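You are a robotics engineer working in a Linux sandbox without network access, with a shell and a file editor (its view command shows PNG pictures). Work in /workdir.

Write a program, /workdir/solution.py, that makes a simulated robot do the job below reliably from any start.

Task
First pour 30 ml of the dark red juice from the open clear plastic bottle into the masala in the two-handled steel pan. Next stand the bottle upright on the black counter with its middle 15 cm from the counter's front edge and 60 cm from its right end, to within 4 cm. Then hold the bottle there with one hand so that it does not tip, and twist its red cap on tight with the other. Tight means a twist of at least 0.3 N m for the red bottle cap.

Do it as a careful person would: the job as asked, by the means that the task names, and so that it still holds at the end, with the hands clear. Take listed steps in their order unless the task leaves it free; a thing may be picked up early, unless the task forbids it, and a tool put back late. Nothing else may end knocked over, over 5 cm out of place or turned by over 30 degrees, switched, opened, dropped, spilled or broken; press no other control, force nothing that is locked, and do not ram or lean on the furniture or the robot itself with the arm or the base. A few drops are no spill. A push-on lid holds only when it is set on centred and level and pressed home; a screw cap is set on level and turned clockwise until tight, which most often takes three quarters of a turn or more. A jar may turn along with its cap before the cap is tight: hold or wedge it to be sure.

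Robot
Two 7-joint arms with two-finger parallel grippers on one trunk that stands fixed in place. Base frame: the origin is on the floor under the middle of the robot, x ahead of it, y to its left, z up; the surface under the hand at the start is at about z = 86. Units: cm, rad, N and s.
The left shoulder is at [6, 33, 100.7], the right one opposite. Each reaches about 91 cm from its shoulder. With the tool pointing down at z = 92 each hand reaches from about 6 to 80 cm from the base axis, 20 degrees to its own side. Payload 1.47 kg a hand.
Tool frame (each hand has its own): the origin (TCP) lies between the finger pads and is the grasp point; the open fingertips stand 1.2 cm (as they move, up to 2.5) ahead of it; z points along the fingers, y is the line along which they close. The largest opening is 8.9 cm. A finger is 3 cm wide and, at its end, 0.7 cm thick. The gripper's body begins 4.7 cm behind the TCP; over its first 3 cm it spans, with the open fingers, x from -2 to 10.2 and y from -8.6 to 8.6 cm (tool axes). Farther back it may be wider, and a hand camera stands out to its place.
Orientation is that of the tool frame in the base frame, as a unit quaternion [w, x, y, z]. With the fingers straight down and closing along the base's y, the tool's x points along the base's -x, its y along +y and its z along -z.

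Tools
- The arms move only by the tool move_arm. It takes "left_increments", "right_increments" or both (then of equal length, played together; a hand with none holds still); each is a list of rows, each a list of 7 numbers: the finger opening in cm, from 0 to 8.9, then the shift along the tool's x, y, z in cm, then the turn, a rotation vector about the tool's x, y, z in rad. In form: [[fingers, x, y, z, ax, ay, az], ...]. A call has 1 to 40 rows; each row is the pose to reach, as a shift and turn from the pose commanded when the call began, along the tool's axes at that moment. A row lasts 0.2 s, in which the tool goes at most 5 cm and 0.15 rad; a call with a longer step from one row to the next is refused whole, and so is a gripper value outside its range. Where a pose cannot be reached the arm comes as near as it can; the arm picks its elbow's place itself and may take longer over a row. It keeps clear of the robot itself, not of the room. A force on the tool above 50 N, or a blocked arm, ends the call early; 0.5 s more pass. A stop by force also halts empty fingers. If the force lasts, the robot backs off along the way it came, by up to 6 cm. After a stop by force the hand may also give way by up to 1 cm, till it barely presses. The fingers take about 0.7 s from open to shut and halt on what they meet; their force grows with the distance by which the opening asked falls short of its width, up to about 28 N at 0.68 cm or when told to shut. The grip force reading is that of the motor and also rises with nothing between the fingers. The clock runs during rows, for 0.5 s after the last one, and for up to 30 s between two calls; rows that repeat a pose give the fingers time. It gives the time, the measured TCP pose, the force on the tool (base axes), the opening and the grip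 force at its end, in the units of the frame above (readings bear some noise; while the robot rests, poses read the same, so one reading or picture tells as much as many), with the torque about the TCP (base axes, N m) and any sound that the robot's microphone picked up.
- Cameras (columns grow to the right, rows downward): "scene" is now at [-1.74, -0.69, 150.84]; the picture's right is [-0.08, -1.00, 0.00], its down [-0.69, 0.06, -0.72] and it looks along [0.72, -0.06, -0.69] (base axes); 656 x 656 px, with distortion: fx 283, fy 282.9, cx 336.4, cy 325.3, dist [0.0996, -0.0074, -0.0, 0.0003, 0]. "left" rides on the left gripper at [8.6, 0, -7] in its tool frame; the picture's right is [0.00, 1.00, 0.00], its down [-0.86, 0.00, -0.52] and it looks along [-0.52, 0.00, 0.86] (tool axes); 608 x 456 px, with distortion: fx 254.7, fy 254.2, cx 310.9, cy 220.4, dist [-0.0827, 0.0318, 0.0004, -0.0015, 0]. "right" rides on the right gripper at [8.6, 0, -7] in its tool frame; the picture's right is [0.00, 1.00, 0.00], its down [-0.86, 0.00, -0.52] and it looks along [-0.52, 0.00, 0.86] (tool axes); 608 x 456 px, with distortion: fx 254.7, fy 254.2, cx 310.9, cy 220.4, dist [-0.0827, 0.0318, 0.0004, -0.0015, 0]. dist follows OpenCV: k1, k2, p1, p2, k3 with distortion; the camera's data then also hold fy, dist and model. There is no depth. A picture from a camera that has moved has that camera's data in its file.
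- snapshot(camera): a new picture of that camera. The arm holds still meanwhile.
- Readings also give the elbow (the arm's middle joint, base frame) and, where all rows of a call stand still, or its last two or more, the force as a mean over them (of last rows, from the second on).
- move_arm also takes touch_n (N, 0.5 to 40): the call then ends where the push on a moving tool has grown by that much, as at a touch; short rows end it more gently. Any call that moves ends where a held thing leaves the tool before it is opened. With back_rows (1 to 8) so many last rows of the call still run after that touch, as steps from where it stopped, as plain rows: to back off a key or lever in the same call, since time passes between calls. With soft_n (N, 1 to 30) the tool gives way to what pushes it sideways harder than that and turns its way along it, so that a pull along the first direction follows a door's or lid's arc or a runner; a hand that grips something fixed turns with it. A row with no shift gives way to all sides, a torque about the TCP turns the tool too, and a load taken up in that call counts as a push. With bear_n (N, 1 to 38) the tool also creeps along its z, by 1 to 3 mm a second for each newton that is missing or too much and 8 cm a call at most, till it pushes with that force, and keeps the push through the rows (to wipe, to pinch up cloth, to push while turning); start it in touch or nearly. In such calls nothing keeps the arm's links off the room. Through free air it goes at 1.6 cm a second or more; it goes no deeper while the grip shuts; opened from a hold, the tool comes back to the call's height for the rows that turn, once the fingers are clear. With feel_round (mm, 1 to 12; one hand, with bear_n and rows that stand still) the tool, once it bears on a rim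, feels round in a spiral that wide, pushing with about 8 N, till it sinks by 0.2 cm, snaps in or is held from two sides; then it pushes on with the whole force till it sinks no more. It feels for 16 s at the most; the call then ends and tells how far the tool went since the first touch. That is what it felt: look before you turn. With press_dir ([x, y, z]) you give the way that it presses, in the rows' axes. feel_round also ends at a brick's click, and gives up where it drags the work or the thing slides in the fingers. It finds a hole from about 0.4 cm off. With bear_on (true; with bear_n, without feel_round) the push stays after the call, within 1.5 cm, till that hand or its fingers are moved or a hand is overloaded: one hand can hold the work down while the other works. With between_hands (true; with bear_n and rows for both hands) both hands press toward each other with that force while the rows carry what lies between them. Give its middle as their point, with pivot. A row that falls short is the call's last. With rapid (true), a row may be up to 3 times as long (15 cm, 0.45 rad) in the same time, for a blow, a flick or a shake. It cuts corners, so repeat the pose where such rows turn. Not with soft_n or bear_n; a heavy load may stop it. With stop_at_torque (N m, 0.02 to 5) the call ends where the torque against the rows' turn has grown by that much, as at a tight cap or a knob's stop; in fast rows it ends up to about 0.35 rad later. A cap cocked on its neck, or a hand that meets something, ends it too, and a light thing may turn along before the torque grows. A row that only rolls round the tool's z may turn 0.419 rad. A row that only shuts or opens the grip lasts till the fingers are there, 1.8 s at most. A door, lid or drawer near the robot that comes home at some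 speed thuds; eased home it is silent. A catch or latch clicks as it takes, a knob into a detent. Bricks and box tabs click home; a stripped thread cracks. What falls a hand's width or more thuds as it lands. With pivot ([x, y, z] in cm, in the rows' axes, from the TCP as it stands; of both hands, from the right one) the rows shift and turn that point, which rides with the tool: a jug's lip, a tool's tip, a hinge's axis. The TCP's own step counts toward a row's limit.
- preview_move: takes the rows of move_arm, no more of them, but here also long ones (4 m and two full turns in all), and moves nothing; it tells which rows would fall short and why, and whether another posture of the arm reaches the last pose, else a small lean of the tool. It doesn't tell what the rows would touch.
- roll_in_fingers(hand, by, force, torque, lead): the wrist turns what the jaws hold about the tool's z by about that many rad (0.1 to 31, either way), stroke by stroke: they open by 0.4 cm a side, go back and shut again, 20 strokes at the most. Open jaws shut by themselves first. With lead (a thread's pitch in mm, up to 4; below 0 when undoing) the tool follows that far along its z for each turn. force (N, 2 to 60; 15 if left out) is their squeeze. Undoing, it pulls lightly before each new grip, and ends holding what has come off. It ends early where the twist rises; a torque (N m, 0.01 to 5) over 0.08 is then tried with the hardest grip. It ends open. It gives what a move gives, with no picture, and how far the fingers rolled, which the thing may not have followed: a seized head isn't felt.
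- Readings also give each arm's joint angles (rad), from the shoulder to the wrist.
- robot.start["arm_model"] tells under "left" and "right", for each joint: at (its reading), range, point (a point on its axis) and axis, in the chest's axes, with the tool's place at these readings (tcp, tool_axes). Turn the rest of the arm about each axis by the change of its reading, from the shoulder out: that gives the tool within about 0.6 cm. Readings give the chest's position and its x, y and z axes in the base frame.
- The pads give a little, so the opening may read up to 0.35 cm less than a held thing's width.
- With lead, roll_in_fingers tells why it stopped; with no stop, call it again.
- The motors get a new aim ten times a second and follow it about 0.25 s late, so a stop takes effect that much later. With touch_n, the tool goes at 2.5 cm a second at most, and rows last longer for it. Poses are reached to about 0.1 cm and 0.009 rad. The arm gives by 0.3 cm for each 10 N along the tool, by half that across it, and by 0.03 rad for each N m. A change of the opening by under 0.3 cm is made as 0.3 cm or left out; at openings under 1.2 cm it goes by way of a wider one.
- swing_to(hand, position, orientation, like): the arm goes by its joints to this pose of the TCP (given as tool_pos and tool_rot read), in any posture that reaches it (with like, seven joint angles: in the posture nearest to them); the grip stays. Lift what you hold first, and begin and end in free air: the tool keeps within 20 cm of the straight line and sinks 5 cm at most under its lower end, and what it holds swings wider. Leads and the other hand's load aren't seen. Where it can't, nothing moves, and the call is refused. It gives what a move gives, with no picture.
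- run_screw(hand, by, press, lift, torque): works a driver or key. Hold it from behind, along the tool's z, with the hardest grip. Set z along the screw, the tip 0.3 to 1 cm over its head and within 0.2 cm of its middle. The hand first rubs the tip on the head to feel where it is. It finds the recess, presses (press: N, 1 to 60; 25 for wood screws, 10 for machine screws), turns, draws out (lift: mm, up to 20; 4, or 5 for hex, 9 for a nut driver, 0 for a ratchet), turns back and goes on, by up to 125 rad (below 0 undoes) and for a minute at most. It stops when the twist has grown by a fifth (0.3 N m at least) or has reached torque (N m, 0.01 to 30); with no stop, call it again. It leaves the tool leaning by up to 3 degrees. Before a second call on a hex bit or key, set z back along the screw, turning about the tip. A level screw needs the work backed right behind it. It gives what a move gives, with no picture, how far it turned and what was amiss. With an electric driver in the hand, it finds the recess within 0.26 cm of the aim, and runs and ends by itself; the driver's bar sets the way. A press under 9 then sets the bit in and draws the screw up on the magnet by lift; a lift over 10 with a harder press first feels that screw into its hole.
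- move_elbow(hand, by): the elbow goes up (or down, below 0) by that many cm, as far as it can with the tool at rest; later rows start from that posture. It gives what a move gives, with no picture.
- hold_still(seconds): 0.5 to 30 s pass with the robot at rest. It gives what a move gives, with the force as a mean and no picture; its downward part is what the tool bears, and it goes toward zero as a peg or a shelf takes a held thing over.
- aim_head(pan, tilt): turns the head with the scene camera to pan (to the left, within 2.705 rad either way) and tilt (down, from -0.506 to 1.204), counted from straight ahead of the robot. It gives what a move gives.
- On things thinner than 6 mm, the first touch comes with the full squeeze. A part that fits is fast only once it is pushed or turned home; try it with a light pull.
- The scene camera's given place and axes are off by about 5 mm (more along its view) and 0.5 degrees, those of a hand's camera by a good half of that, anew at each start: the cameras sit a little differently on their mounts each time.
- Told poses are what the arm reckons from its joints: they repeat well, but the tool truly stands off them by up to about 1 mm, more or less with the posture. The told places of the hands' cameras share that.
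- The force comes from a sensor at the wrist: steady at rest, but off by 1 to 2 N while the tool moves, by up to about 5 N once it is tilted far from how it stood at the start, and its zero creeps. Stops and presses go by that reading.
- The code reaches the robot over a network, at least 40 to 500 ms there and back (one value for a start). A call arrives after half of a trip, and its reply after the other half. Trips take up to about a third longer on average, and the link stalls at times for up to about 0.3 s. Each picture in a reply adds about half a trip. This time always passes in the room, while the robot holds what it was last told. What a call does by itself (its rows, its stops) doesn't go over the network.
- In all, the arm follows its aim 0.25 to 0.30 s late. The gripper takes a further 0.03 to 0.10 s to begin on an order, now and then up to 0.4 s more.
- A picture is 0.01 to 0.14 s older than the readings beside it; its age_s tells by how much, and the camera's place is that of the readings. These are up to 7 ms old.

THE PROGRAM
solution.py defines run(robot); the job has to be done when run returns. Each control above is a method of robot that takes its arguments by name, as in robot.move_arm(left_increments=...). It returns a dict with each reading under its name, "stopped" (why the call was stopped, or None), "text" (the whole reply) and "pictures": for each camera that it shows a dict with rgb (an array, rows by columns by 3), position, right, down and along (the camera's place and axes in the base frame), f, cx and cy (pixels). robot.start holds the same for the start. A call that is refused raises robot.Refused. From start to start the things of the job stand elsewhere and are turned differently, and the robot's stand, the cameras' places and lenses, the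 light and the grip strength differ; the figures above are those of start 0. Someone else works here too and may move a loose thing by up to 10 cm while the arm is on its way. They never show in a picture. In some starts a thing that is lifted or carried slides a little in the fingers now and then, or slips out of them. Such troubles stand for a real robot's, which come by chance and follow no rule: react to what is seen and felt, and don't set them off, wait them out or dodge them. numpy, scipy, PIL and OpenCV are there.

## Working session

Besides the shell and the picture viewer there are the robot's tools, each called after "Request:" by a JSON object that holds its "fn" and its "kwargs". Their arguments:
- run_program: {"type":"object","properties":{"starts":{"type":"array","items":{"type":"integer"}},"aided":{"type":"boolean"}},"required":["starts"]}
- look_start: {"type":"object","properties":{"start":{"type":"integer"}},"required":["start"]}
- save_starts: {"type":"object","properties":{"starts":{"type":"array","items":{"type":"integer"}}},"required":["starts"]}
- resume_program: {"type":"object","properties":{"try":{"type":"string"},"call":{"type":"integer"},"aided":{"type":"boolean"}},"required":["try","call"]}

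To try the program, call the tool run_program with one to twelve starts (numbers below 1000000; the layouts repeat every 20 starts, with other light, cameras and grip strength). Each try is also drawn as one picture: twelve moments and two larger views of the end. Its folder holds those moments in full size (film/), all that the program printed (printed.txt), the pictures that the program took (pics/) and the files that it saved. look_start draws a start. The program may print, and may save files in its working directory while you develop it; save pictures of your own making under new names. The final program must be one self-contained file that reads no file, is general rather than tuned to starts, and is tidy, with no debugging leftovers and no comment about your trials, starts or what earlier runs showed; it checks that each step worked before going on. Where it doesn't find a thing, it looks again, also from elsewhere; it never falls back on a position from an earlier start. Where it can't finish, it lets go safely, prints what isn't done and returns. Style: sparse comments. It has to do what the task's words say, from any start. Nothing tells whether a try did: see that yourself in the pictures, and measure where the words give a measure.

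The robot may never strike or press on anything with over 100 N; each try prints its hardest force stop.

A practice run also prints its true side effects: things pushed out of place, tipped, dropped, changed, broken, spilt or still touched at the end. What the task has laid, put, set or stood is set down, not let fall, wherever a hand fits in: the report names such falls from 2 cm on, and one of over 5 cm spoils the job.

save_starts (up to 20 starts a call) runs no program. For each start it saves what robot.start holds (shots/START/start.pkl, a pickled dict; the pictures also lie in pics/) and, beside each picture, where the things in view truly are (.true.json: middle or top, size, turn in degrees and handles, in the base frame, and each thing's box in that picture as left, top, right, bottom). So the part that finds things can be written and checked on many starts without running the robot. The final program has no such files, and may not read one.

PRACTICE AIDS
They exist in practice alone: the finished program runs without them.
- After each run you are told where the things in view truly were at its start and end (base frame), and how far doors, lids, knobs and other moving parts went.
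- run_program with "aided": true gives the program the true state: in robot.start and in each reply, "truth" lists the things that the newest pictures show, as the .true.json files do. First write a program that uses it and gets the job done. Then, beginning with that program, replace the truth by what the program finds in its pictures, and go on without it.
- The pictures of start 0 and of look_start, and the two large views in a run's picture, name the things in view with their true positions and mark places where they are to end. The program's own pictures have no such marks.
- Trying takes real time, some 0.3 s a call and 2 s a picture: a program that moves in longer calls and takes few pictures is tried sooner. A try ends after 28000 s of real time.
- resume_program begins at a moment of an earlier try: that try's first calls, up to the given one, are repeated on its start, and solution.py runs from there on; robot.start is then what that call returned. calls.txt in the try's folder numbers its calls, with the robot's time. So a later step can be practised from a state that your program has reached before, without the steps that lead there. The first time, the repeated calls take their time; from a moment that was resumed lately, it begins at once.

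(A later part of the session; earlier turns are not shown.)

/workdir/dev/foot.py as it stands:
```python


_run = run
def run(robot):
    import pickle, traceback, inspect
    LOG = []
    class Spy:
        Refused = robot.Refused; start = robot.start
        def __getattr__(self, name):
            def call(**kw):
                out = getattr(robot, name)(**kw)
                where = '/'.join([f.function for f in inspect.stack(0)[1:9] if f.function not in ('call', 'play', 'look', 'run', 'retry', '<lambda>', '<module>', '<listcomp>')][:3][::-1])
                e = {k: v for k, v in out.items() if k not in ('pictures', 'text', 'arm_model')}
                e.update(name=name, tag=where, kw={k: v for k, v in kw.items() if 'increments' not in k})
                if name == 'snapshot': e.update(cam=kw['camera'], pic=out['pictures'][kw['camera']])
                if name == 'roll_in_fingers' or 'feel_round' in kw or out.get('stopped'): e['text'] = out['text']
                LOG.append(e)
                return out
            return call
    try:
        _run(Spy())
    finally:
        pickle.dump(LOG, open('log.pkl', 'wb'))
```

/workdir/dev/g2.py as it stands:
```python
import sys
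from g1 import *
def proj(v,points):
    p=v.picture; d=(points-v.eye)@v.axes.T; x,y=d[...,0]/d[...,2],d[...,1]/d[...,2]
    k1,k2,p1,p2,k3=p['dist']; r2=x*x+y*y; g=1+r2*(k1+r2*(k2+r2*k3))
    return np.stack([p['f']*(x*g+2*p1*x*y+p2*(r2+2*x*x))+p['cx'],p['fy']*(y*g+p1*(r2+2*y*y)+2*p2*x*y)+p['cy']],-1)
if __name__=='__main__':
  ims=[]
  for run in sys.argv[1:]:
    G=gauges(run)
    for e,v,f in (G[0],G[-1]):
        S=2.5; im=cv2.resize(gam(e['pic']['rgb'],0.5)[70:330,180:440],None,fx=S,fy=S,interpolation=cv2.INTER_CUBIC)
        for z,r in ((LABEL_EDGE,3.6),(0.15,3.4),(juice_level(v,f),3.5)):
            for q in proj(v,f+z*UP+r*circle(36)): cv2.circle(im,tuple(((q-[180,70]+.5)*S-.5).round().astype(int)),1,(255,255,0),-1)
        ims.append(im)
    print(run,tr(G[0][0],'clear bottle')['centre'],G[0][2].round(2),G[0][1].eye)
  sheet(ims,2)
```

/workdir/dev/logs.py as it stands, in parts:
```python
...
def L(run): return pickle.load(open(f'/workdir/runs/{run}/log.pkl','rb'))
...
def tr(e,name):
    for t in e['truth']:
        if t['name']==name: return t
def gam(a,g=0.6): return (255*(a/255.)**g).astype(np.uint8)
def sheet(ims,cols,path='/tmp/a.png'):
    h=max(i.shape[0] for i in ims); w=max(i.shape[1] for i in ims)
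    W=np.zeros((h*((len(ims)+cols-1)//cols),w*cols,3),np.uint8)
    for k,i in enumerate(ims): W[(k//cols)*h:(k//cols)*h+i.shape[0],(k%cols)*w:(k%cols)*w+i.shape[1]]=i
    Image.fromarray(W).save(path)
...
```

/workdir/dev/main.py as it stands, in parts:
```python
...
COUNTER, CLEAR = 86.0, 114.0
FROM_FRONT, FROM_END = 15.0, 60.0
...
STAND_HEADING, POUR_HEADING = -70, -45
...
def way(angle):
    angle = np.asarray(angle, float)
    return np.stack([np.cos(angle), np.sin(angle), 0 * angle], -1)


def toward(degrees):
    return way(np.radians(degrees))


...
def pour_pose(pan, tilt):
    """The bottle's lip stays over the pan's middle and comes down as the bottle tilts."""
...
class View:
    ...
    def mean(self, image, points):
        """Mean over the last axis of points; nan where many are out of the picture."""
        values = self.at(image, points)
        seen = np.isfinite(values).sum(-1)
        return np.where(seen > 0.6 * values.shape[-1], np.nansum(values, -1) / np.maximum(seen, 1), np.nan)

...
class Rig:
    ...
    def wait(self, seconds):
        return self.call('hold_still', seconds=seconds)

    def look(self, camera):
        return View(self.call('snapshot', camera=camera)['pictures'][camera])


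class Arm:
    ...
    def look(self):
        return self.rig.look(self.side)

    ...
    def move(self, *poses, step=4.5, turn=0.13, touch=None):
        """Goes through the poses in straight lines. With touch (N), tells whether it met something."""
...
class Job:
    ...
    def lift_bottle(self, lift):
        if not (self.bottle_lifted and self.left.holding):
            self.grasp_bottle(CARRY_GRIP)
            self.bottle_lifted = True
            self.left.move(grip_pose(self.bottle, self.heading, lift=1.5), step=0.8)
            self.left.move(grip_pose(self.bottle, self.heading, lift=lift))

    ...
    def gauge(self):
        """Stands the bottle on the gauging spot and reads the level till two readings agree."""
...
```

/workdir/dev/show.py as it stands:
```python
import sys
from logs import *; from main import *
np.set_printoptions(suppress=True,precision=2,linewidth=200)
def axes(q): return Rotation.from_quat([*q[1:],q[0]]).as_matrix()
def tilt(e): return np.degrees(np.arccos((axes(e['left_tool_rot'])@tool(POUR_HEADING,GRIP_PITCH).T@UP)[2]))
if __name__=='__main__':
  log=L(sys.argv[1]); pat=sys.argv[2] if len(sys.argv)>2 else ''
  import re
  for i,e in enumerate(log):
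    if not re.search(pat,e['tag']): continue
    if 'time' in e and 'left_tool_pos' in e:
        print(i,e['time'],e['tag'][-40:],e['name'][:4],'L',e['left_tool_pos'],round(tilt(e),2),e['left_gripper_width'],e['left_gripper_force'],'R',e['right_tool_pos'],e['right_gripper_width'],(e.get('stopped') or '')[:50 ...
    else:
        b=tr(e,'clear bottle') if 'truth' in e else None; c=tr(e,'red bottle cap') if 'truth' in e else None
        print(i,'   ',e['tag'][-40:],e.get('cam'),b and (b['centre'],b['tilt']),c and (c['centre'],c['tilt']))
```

View /tmp/a.png

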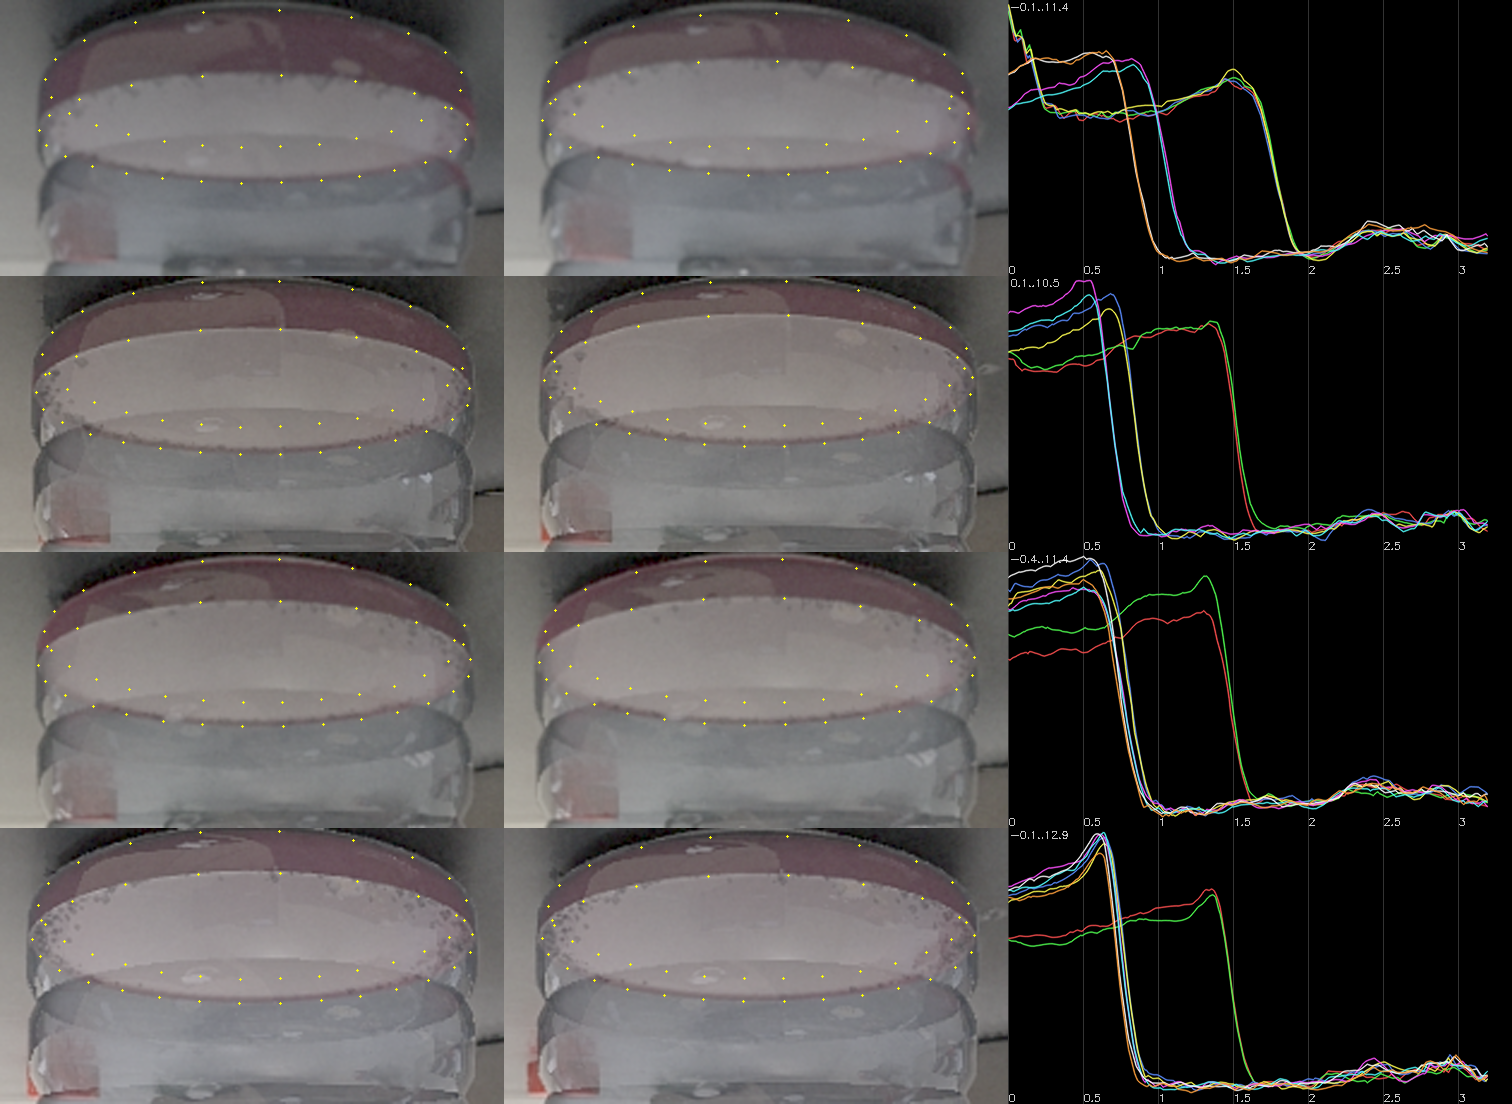

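```bash
cd /workdir/dev; python show.py 012_start1111 'gauge' 2>/dev/null | cut -c1-120 | sed -n 1,14p; cat e7.py | head -30; cat > e8.py <<'E'

def run(robot):
    job = Job(robot)
    job.corner, job.inward, job.leftward = np.array([29., -63, COUNTER]), way(0), way(np.pi / 2)
    job.goal = job.corner + FROM_FRONT * job.inward + FROM_END * job.leftward
    job.gauge_spot = job.bottle = job.goal + 13 * job.leftward
    job.pan = np.array([72.4, 21, COUNTER]); job.heading = STAND_HEADING; job.at_bottle = True
    arm = job.left
    def upright(): arm.look()
    def tilted(): arm.look()
    for k in range(5):
        job.lift_bottle(13)
        arm.move(pour_pose(job.pan, 0)); job.rig.wait(1); upright()
        arm.move(*[pour_pose(job.pan, angle) for angle in np.linspace(0, 80, 6)[1:]])
        arm.move(pour_pose(job.pan, 88), turn=0.04); job.rig.wait(1); tilted()
        arm.move(pour_pose(job.pan, 90)); job.rig.wait(1); tilted()
        arm.move(pour_pose(job.pan, 88)); job.rig.wait(1); tilted()
        arm.move(*[pour_pose(job.pan, angle) for angle in np.linspace(88, 0, 6)[1:]]); job.rig.wait(1); upright()
        print(job.gauge())
E
cat main.py e8.py foot.py > ../solution.py
```

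```text
20 25.0 gauge/stand_bottle/move move L [43.77, 10.45, 98.65] 0.35 6.28 11.8 R [41.99, -31.99, 119.98] 8.88 
21 28.1 gauge/stand_bottle/move move L [43.87, 10.53, 94.79] 0.19 6.28 12.0 R [41.98, -32.0, 119.99] 8.88 stopped in row
24 32.2 gauge/stand_bottle/move move L [43.85, 10.5, 94.74] 0.36 8.88 0.1 R [41.98, -32.0, 119.99] 8.88 
25 34.4 pour/gauge/wait hold L [43.81, 10.46, 94.71] 0.39 8.88 0.1 R [41.99, -32.0, 119.99] 8.88 
26     pour/gauge left None None
27 37.1 pour/gauge/wait hold L [43.81, 10.46, 94.71] 0.39 8.88 0.1 R [41.99, -32.0, 119.99] 8.88 
28     pour/gauge left None None
41 67.3 gauge/stand_bottle/move move L [43.85, 10.47, 98.58] 0.19 6.24 10.6 R [41.99, -32.0, 119.99] 8.88 
42 70.3 gauge/stand_bottle/move move L [43.91, 10.49, 94.84] 0.34 6.24 10.7 R [41.98, -32.0, 119.99] 8.88 stopped in row
45 74.5 gauge/stand_bottle/move move L [43.92, 10.55, 94.67] 0.21 8.88 0.1 R [41.99, -32.0, 119.99] 8.88 
46 76.7 pour/gauge/wait hold L [43.91, 10.53, 94.65] 0.21 8.88 0.1 R [41.99, -32.0, 119.99] 8.88 
47     pour/gauge left None None
48 79.1 pour/gauge/wait hold L [43.91, 10.54, 94.65] 0.21 8.88 0.1 R [41.99, -32.0, 119.99] 8.88 
49     pour/gauge left None None


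def run(robot):
    job = Job(robot); arm = job.right; job.left.opening = 0
    def truth():
        t = {x['name']: x for x in robot.snapshot(camera='right')['truth']}
        return t['red bottle cap']['yaw'], t['clear bottle']['yaw'], t['red bottle cap']['centre']
    print(truth(), robot.start['right_torque'])
    arm.grip(0, 3)
    for k in range(7):
        r = job.rig.call('move_arm', right_increments=[[0, 0, 0, 0, 0, 0, 0.025]] * 3)
        print(k, r['right_torque'], r['left_torque'], truth())
        if abs(r['right_torque'][2]) > 0.5: break
    arm.release(6)
    print(truth())
```

Request:
{"fn": "resume_program", "kwargs": {"try": "012_start1111", "call": 29, "aided": true}}

```text
start 1111: the program ran to its end; ended at 254 s after 153 calls; force stops 0; side effects: none; picture: runs/013_start1111/film.png
truly, at the start (base frame, cm): clear bottle middle [43.3, 7.2, 94.1], turned -7.0 degrees; kadai pan middle [72.4, 21.0, 90.8], turned -90.0 degrees; granite counter top [43.0, 20.0, 86.0], turned -90.0 degrees; red bottle cap middle [43.0, -17.0, 86.9], turned -90.0 degrees
truly, at the end (base frame, cm): clear bottle middle [43.9, 10.3, 94.1], turned 5.0 degrees; kadai pan middle [72.4, 21.0, 90.8], turned -90.0 degrees; granite counter top [43.0, 20.0, 86.0], turned -90.0 degrees; cumin cup middle [61.3, 0.0, 88.5], turned -90.0 degrees; mustard cup middle [65.2, 4.9, 88.5], turned -90.0 degrees; garam masala cup middle [63.5, -5.8, 88.5], turned -90.0 degrees; chilli cup middle [67.4, -0.9, 88.5], turned -90.0 degrees; round spice box middle [67.4, -0.9, 89.0], turned -90.0 degrees; red bottle cap middle [43.0, -17.0, 86.9], turned -90.0 degrees; coriander cup middle [71.3, 3.9, 88.5], turned -90.0 degrees; black pepper cup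 middle [69.6, -6.7, 88.4], turned -90.0 degrees; turmeric cup middle [73.5, -1.9, 88.5], turned -90.0 degrees; spice spoon middle [73.7, -3.1, 90.7], turned -110.0 degrees; blue work mat middle [78.4, 26.7, 86.1], turned -90.0 degrees; spice box lid middle [62.6, -25.1, 87.4], turned -90.0 degrees; cucumber middle [61.6, -43.7, 87.7], turned -83.0 degrees
1.5
1.495
1.51
1.46
1.48
```

```bash
cd /workdir/dev; cat > p2.py <<'E'
from show import *
log=L('013_start1111'); ims=[]
for i,e in enumerate(log):
    if 'left_tool_pos' in e: last=e
    if e['tag'] in('upright','tilted'):
        b=tr(e,'clear bottle'); A=axes(last['left_tool_rot'])
        print(i,e['tag'],round(tilt(last),2),b['tilt'],A.T@(np.array(b['centre'])-last['left_tool_pos']),last['left_gripper_width'],last['left_ft_force'])
        if len(ims)<4: ims.append(gam(e['pic']['rgb'],0.7))
print(b)
sheet(ims,2)
E
python p2.py
```

```text
Traceback (most recent call last):
  File "/workdir/dev/p2.py", line 9, in <module>
    print(b)
          ^
NameError: name 'b' is not defined
```

View /tmp/a.png

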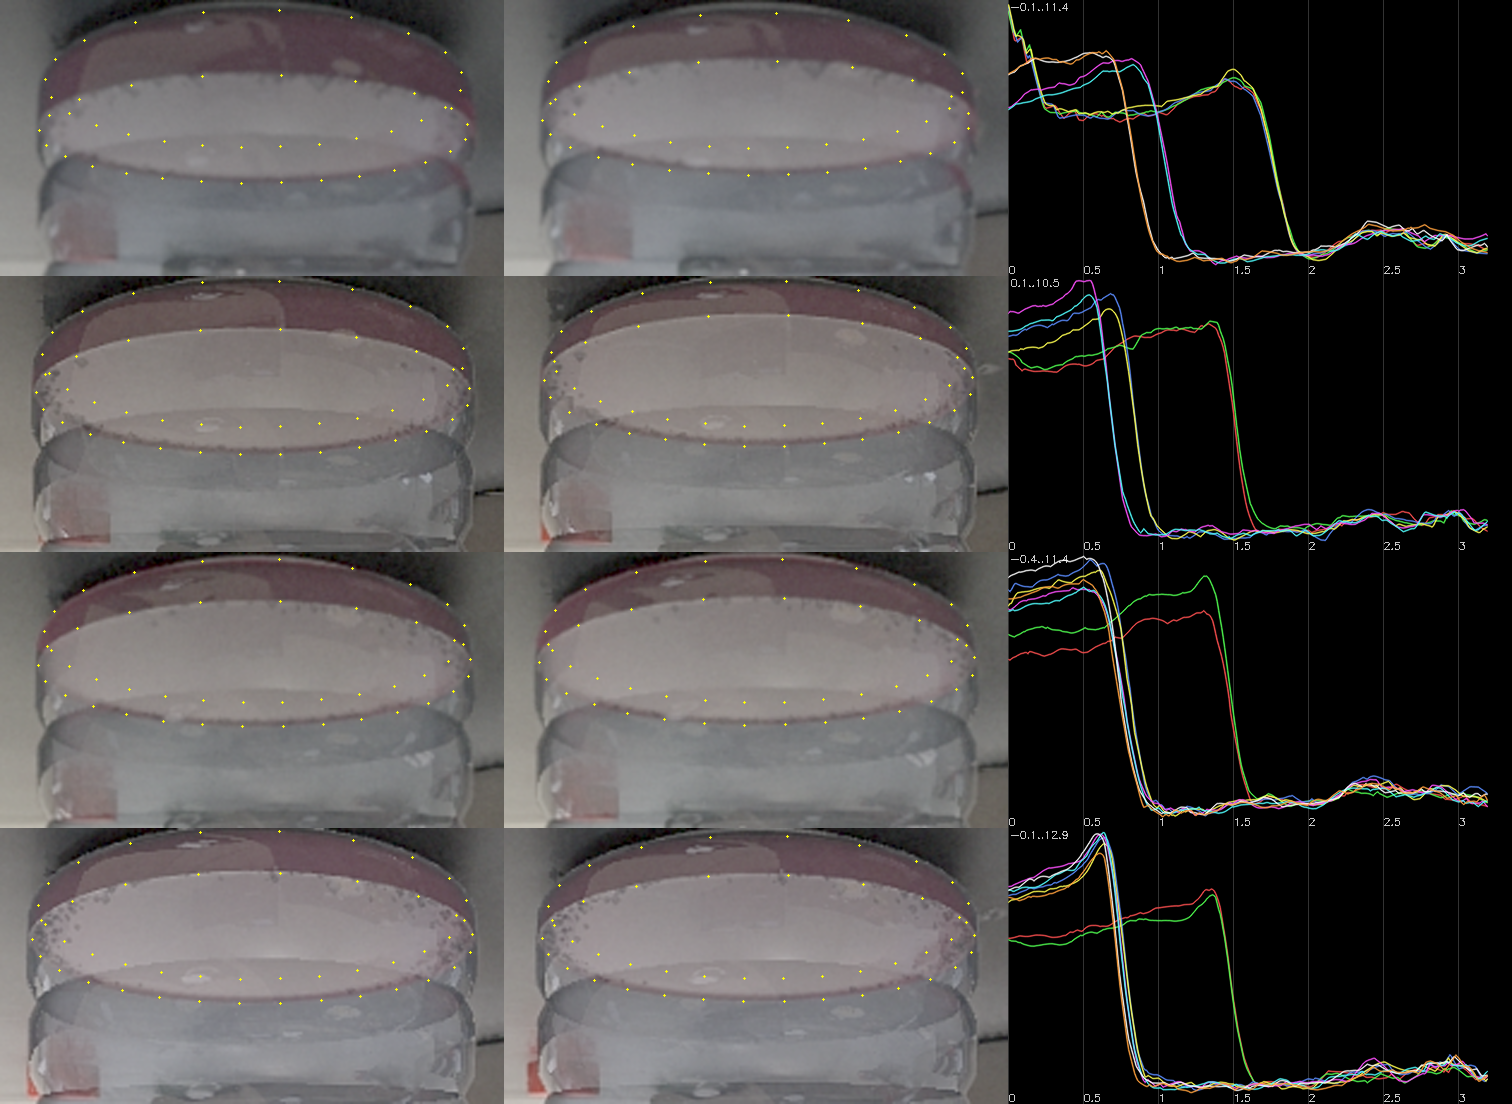

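```bash
cd /workdir/dev; sed -i "s/if e\['tag'\] in('upright','tilted'):/if e['tag'].split('\/')[-1] in('upright','tilted'):/" p2.py; python p2.py
```

```text
7 _run_code/upright 0.13 0 [ 0.28 -0.05  1.15] 6.28 [-0.4, -0.1, -1.0]
11 _run_code/tilted 87.7 88 [0.29 0.06 1.13] 6.28 [-0.6, 0.0, -0.7]
14 _run_code/tilted 90.45 90 [0.27 0.1  1.11] 6.28 [-0.7, -0.4, -0.8]
17 _run_code/tilted 87.84 88 [0.28 0.   1.11] 6.28 [-0.7, -0.1, -0.8]
20 _run_code/upright 0.39 0 [ 0.25 -0.09  1.08] 6.28 [-0.3, -0.1, -1.0]
37 _run_code/upright 0.33 1 [ 0.2  -0.05  0.91] 6.2 [-0.4, 0.2, -0.7]
41 _run_code/tilted 87.98 88 [0.23 0.05 0.94] 6.2 [-0.7, 0.1, -0.6]
44 _run_code/tilted 89.91 90 [0.19 0.03 0.97] 6.2 [-0.6, 0.1, -0.6]
47 _run_code/tilted 88.11 88 [0.25 0.09 0.93] 6.2 [-0.7, 0.3, -0.6]
50 _run_code/upright 0.25 0 [ 0.18 -0.04  0.97] 6.2 [-0.9, 0.3, -0.5]
67 _run_code/upright 0.09 0 [ 0.16 -0.05  1.05] 6.16 [-0.7, 0.4, -1.1]
71 _run_code/tilted 88.11 88 [0.23 0.02 1.08] 6.16 [-0.8, -0.2, -0.4]
74 _run_code/tilted 89.93 90 [0.17 0.06 1.1 ] 6.16 [-0.9, -0.1, -0.7]
77 _run_code/tilted 88.02 88 [0.19 0.07 1.12] 6.16 [-0.9, 0.1, -0.3]
80 _run_code/upright 0.15 0 [ 0.19 -0.04  1.13] 6.16 [-0.6, -0.1, -0.7]
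98 _run_code/upright 0.05 1 [ 0.37 -0.1   1.17] 6.16 [-0.5, -0.1, -0.4]
102 _run_code/tilted 87.75 88 [0.41 0.03 1.16] 6.16 [-0.7, -0.1, -0.6]
105 _run_code/tilted 90.36 90 [0.4  0.06 1.15] 6.16 [-0.8, -0.2, -0.4]
108 _run_code/tilted 88.03 88 [0.46 0.02 1.16] 6.16 [-0.8, 0.0, -0.4]
111 _run_code/upright 0.22 1 [ 0.38 -0.1   1.13] 6.16 [-0.4, -0.1, -0.9]
129 _run_code/upright 0.44 0 [ 0.23 -0.07  0.96] 6.12 [-0.7, 0.1, -0.5]
133 _run_code/tilted 88.25 88 [0.29 0.08 0.98] 6.16 [-0.8, 0.0, -0.5]
136 _run_code/tilted 89.66 90 [0.26 0.07 1.  ] 6.16 [-0.7, -0.1, -0.7]
139 _run_code/tilted 88.15 88 [0.29 0.05 0.97] 6.16 [-1.0, 0.0, -0.4]
142 _run_code/upright 0.09 0 [ 0.29 -0.09  1.03] 6.12 [-0.5, 0.0, -0.8]
{'name': 'clear bottle', 'centre': [70.6, 19.1, 109.2], 'size': [7.2, 7.2, 16.3], 'yaw': 30.0, 'tilt': 0, 'foot_top_z': [101.1, 117.4]}
```

View /tmp/a.png

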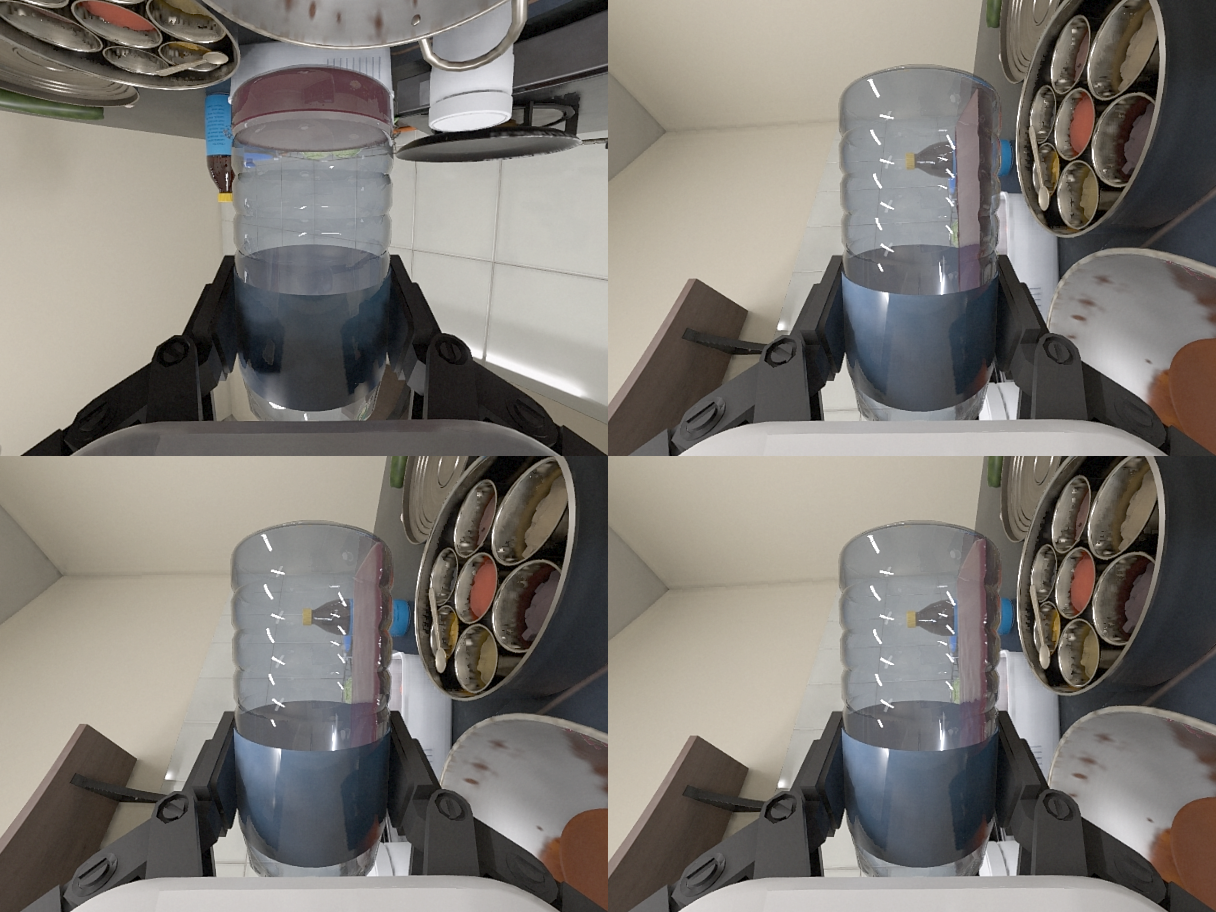

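```bash
cd /workdir/dev; cat > p3.py <<'E'
from show import *
log=L('013_start1111'); P=[]
for i,e in enumerate(log):
    if 'left_tool_pos' in e: last=e
    if e['tag'].endswith('tilted'): P.append((e,last))
def g(e): return cv2.GaussianBlur(e['pic']['rgb'].astype(np.float32).mean(2),(0,0),1.0)
ref=g(P[0][0])
def ecc(a,b,mask,mode):
    W=np.eye(2,3,dtype=np.float32) if mode!=cv2.MOTION_HOMOGRAPHY else np.eye(3,dtype=np.float32)
    cc,W=cv2.findTransformECC(a,b,W,mode,(3,200,1e-6),mask,1); return W
m=np.zeros(ref.shape,np.uint8); m[60:250,225:295]=1; m[285:410,245:385]=1; m[60:85,225:380]=1
p=P[0][0]['pic']; K=np.array([[p['f'],0,p['cx']],[0,p['fy'],p['cy']],[0,0,1]])
bg=np.zeros(ref.shape,np.uint8); bg[10:380,10:150]=255; bg[0:245,420:600]=255
def ax(p): return np.array([p[k] for k in('right','down','along')])
for e,last in P:
    W=ecc(ref,g(e),m,cv2.MOTION_AFFINE)
    q=e['pic']
    a,b=ref.astype(np.uint8),g(e).astype(np.uint8)
    pts=cv2.goodFeaturesToTrack(a,200,0.01,6,mask=bg); nx,st,er=cv2.calcOpticalFlowPyrLK(a,b,pts,None)
    def rays(x):
        u=cv2.undistortPoints(x,K,np.array(p['dist']))[:,0]; u=np.c_[u,np.ones(len(u))]; return u/np.linalg.norm(u,axis=1)[:,None]
    r0=rays(pts)@ax(p); r1=rays(nx)@ax(q); ok=(st[:,0]==1)&(r0[:,2]<-0.3)
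    X=np.array(p['position'])+r0*((91-p['position'][2])/r0[:,2:]); d=X-q['position']; d/=np.linalg.norm(d,axis=1)[:,None]
    R,_=Rotation.align_vectors(d[ok],r1[ok])
    print(round(tilt(last),2),'bottle lean deg %.2f'%np.degrees(W[0,1]),'shift',(W@[310,250,1]-[310,250]).round(1),'| camera error',np.degrees(R.as_rotvec()@toward(-45)).round(2))
E
python p3.py
```

```text
87.7 bottle lean deg 0.00 shift [0. 0.] | camera error -0.0
90.45 bottle lean deg -0.42 shift [0.4 0.1] | camera error 0.1
87.84 bottle lean deg -0.03 shift [-0.   0.1] | camera error -0.01
87.98 bottle lean deg -0.31 shift [0.2 2.3] | camera error -0.08
89.91 bottle lean deg -0.74 shift [0.5 2.4] | camera error 0.1
88.11 bottle lean deg -0.34 shift [0.2 2.3] | camera error 0.02
88.11 bottle lean deg -0.18 shift [-0.3  1.3] | camera error 0.02
89.93 bottle lean deg -0.49 shift [-0.2  1.3] | camera error 0.05
88.02 bottle lean deg -0.18 shift [-0.3  1.1] | camera error -0.02
87.75 bottle lean deg 0.00 shift [-0.5 -5.4] | camera error -0.01
90.36 bottle lean deg -0.36 shift [ 0.3 -5.6] | camera error 0.09
88.03 bottle lean deg 0.01 shift [-0.5 -5.5] | camera error -0.05
88.25 bottle lean deg -0.18 shift [-0.6  1.4] | camera error -0.02
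89.66 bottle lean deg -0.47 shift [-0.5  1.4] | camera error 0.11
88.15 bottle lean deg -0.19 shift [-0.6  1.3] | camera error 0.02
```

```bash
cd /workdir/dev; cat > e8.py <<'E'

def run(robot):
    job = Job(robot)
    job.corner, job.inward, job.leftward = np.array([29., -63, COUNTER]), way(0), way(np.pi / 2)
    job.goal = job.corner + FROM_FRONT * job.inward + FROM_END * job.leftward
    job.gauge_spot = job.bottle = job.goal + 13 * job.leftward
    job.pan = np.array([72.4, 21, COUNTER]); job.heading = STAND_HEADING; job.at_bottle = True
    arm = job.left
    def tilted(): arm.look()
    for tilt in np.arange(99, 104.1, 0.35):
        job.lift_bottle(13)
        arm.move(pour_pose(job.pan, 0))
        arm.move(*[pour_pose(job.pan, angle) for angle in np.linspace(0, tilt - 10, 6)[1:]])
        arm.move(pour_pose(job.pan, tilt - 1.2), turn=0.04); T = [job.tilt()]
        for _ in range(4):
            arm.move(pour_pose(job.pan, tilt)); T.append(job.tilt())
            if abs(job.tilt() - tilt) < 0.15: break
        tilted(); job.rig.wait(7); tilted()
        arm.move(*[pour_pose(job.pan, angle) for angle in np.linspace(job.tilt(), 0, 6)[1:]])
        print(np.round(T, 2), round(job.gauge(), 3))
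E
cat main.py e8.py foot.py > ../solution.py
```

```text
(no output)
```

Request:
{"fn": "resume_program", "kwargs": {"try": "012_start1111", "call": 29}}

```text
start 1111: the program ran to its end; ended at 662 s after 352 calls; force stops 0; side effects: none; picture: runs/014_start1111/film.png
truly, at the start (base frame, cm): clear bottle middle [43.3, 7.2, 94.1], turned -7.0 degrees; kadai pan middle [72.4, 21.0, 90.8], turned -90.0 degrees; granite counter top [43.0, 20.0, 86.0], turned -90.0 degrees; red bottle cap middle [43.0, -17.0, 86.9], turned -90.0 degrees
truly, at the end (base frame, cm): clear bottle middle [43.9, 10.1, 94.1], turned 5.0 degrees; kadai pan middle [72.4, 21.0, 90.8], turned -90.0 degrees; granite counter top [43.0, 20.0, 86.0], turned -90.0 degrees; cumin cup middle [61.3, 0.0, 88.5], turned -90.0 degrees; mustard cup middle [65.2, 4.9, 88.5], turned -90.0 degrees; garam masala cup middle [63.5, -5.8, 88.5], turned -90.0 degrees; chilli cup middle [67.4, -0.9, 88.5], turned -90.0 degrees; round spice box middle [67.4, -0.9, 89.0], turned -90.0 degrees; red bottle cap middle [43.0, -17.0, 86.9], turned -90.0 degrees; coriander cup middle [71.3, 3.9, 88.5], turned -90.0 degrees; black pepper cup middle [69.6, -6.7, 88.4], turned -90.0 degrees; turmeric cup middle [73.5, -1.9, 88.5], turned -90.0 degrees; spice spoon middle [73.7, -3.1, 90.7], turned -110.0 degrees; blue work mat middle [78.4, 26.7, 86.1], turned -90.0 degrees; spice box lid middle [62.6, -25.1, 87.4], turned -90.0 degrees; cucumber middle [61.6, -43.7, 87.7], turned -83.0 degrees
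[97.49 99.27 99.27 98.46 99.23] 1.125
[97.77 99.79 99.21] 1.065
[98.55 99.56] 1.07
[ 98.82 100.28  99.88  99.84 100.28] 1.035
[ 98.89 100.29] 0.97
[ 99.65 100.58 100.67] 0.93
[ 99.61 101.44 100.85 101.14] 0.93
[100.54 101.3 ] 0.89
[100.58 101.5  101.89] 0.84
[101.05 102.2 ] 0.855
[101.59 102.28 102.64] 0.83
[101.67 102.81] 0.815
[102.15 102.89 103.2 ] 0.7
[102.58 103.51] 0.705
[102.62 103.6  103.94] 0.72
```

```bash
cd /workdir/dev; cat > p4.py <<'E'
from show import *
log=L('014_start1111'); P=[e for e in log if e['tag'].endswith('tilted')]
ims=[cv2.resize(gam(P[k]['pic']['rgb'],0.6)[130:420,300:420],None,fx=2,fy=2,interpolation=cv2.INTER_CUBIC) for k in (0,1,5,9,13,17,21,22,23,24,25,29)]
sheet(ims,6)
E
python p4.py
```

```text
(no output)
```

View /tmp/a.png

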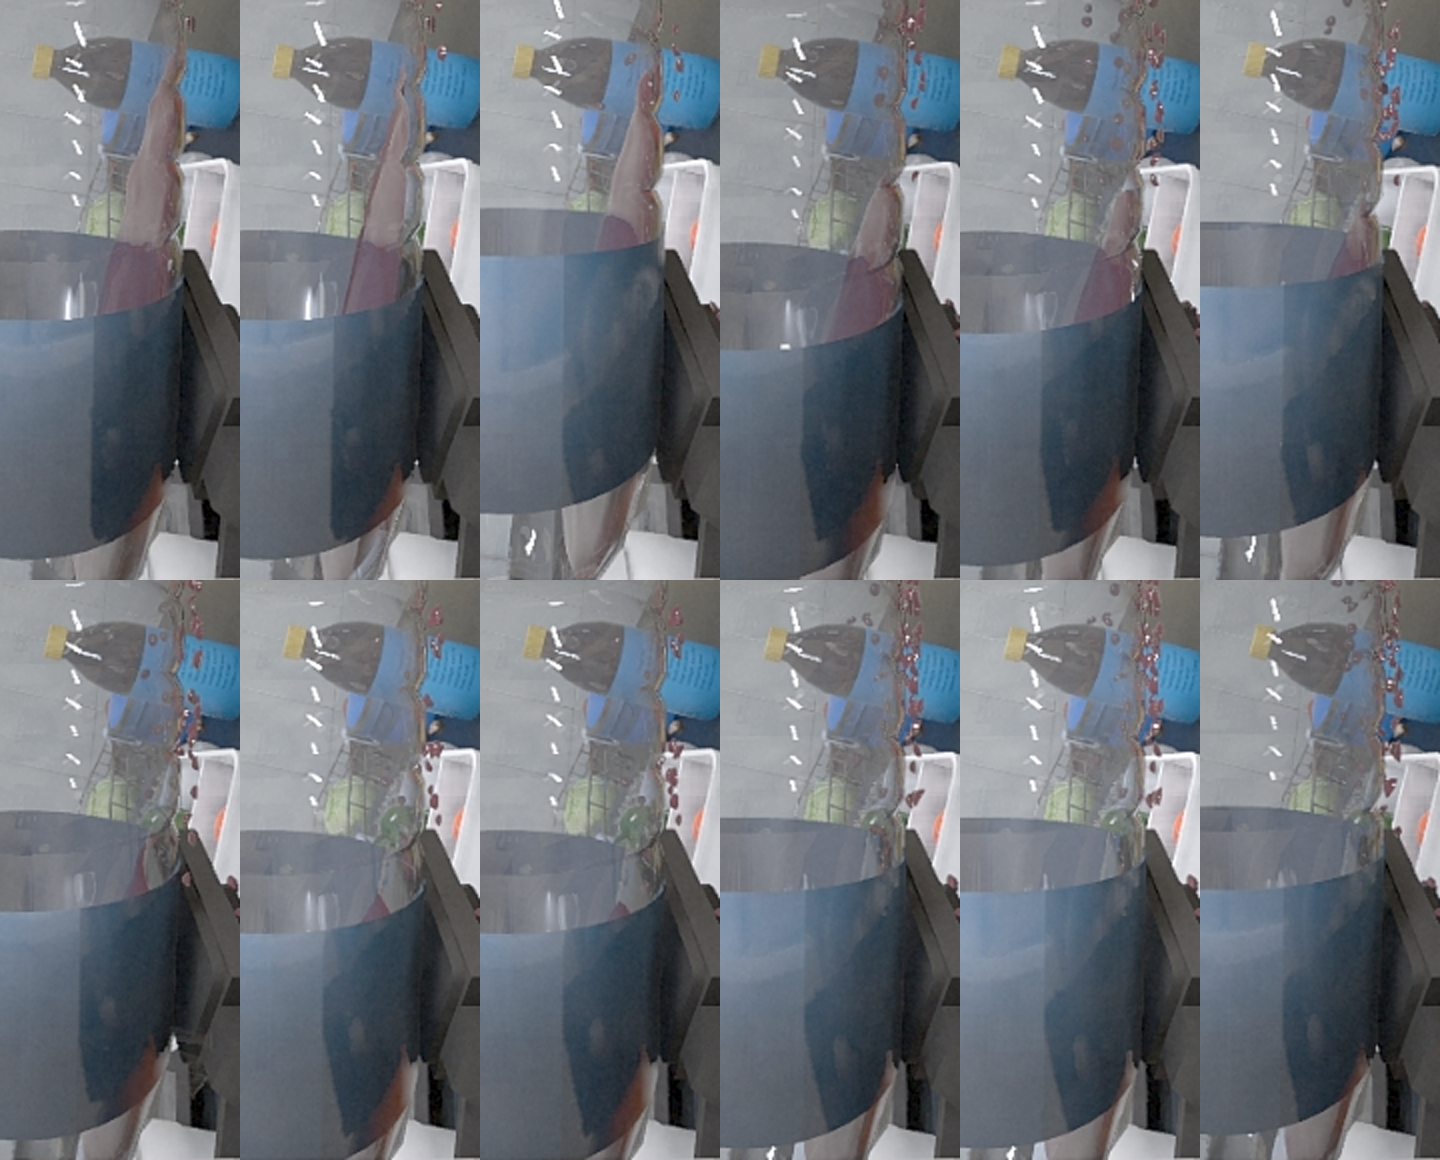

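```bash
cd /workdir/dev; cat > p5.py <<'E'
from show import *
from g2 import proj
log=L('014_start1111'); P=[]
for i,e in enumerate(log):
    if 'left_tool_pos' in e: last=e
    if e['tag'].endswith('tilted'): P.append((e,last))
lv=[1.125,1.065,1.07,1.035,.97,.93,.93,.89,.84,.855,.83,.815,.7,.705,.72]
def edge(im,y0,y1,x0,x1):
    s=im[y0:y1,x0:x1].mean(0); d=np.abs(gaussian_filter1d(s,1.0,order=1)); d[:2]=d[-2:]=0; k=np.argmax(d); a,b,c=d[k-1:k+2]
    return x0+k+0.5*(a-c)/(a-2*b+c)
ims=[]
for k,(e,last) in enumerate(P):
    im=e['pic']['rgb'].astype(float).mean(2)
    if k%2: ims.append(cv2.resize(gam(e['pic']['rgb'],0.7)[30:430,210:410],None,fx=1.4,fy=1.4))
sheet(ims,5)
E
python p5.py
```

```text
(no output)
```

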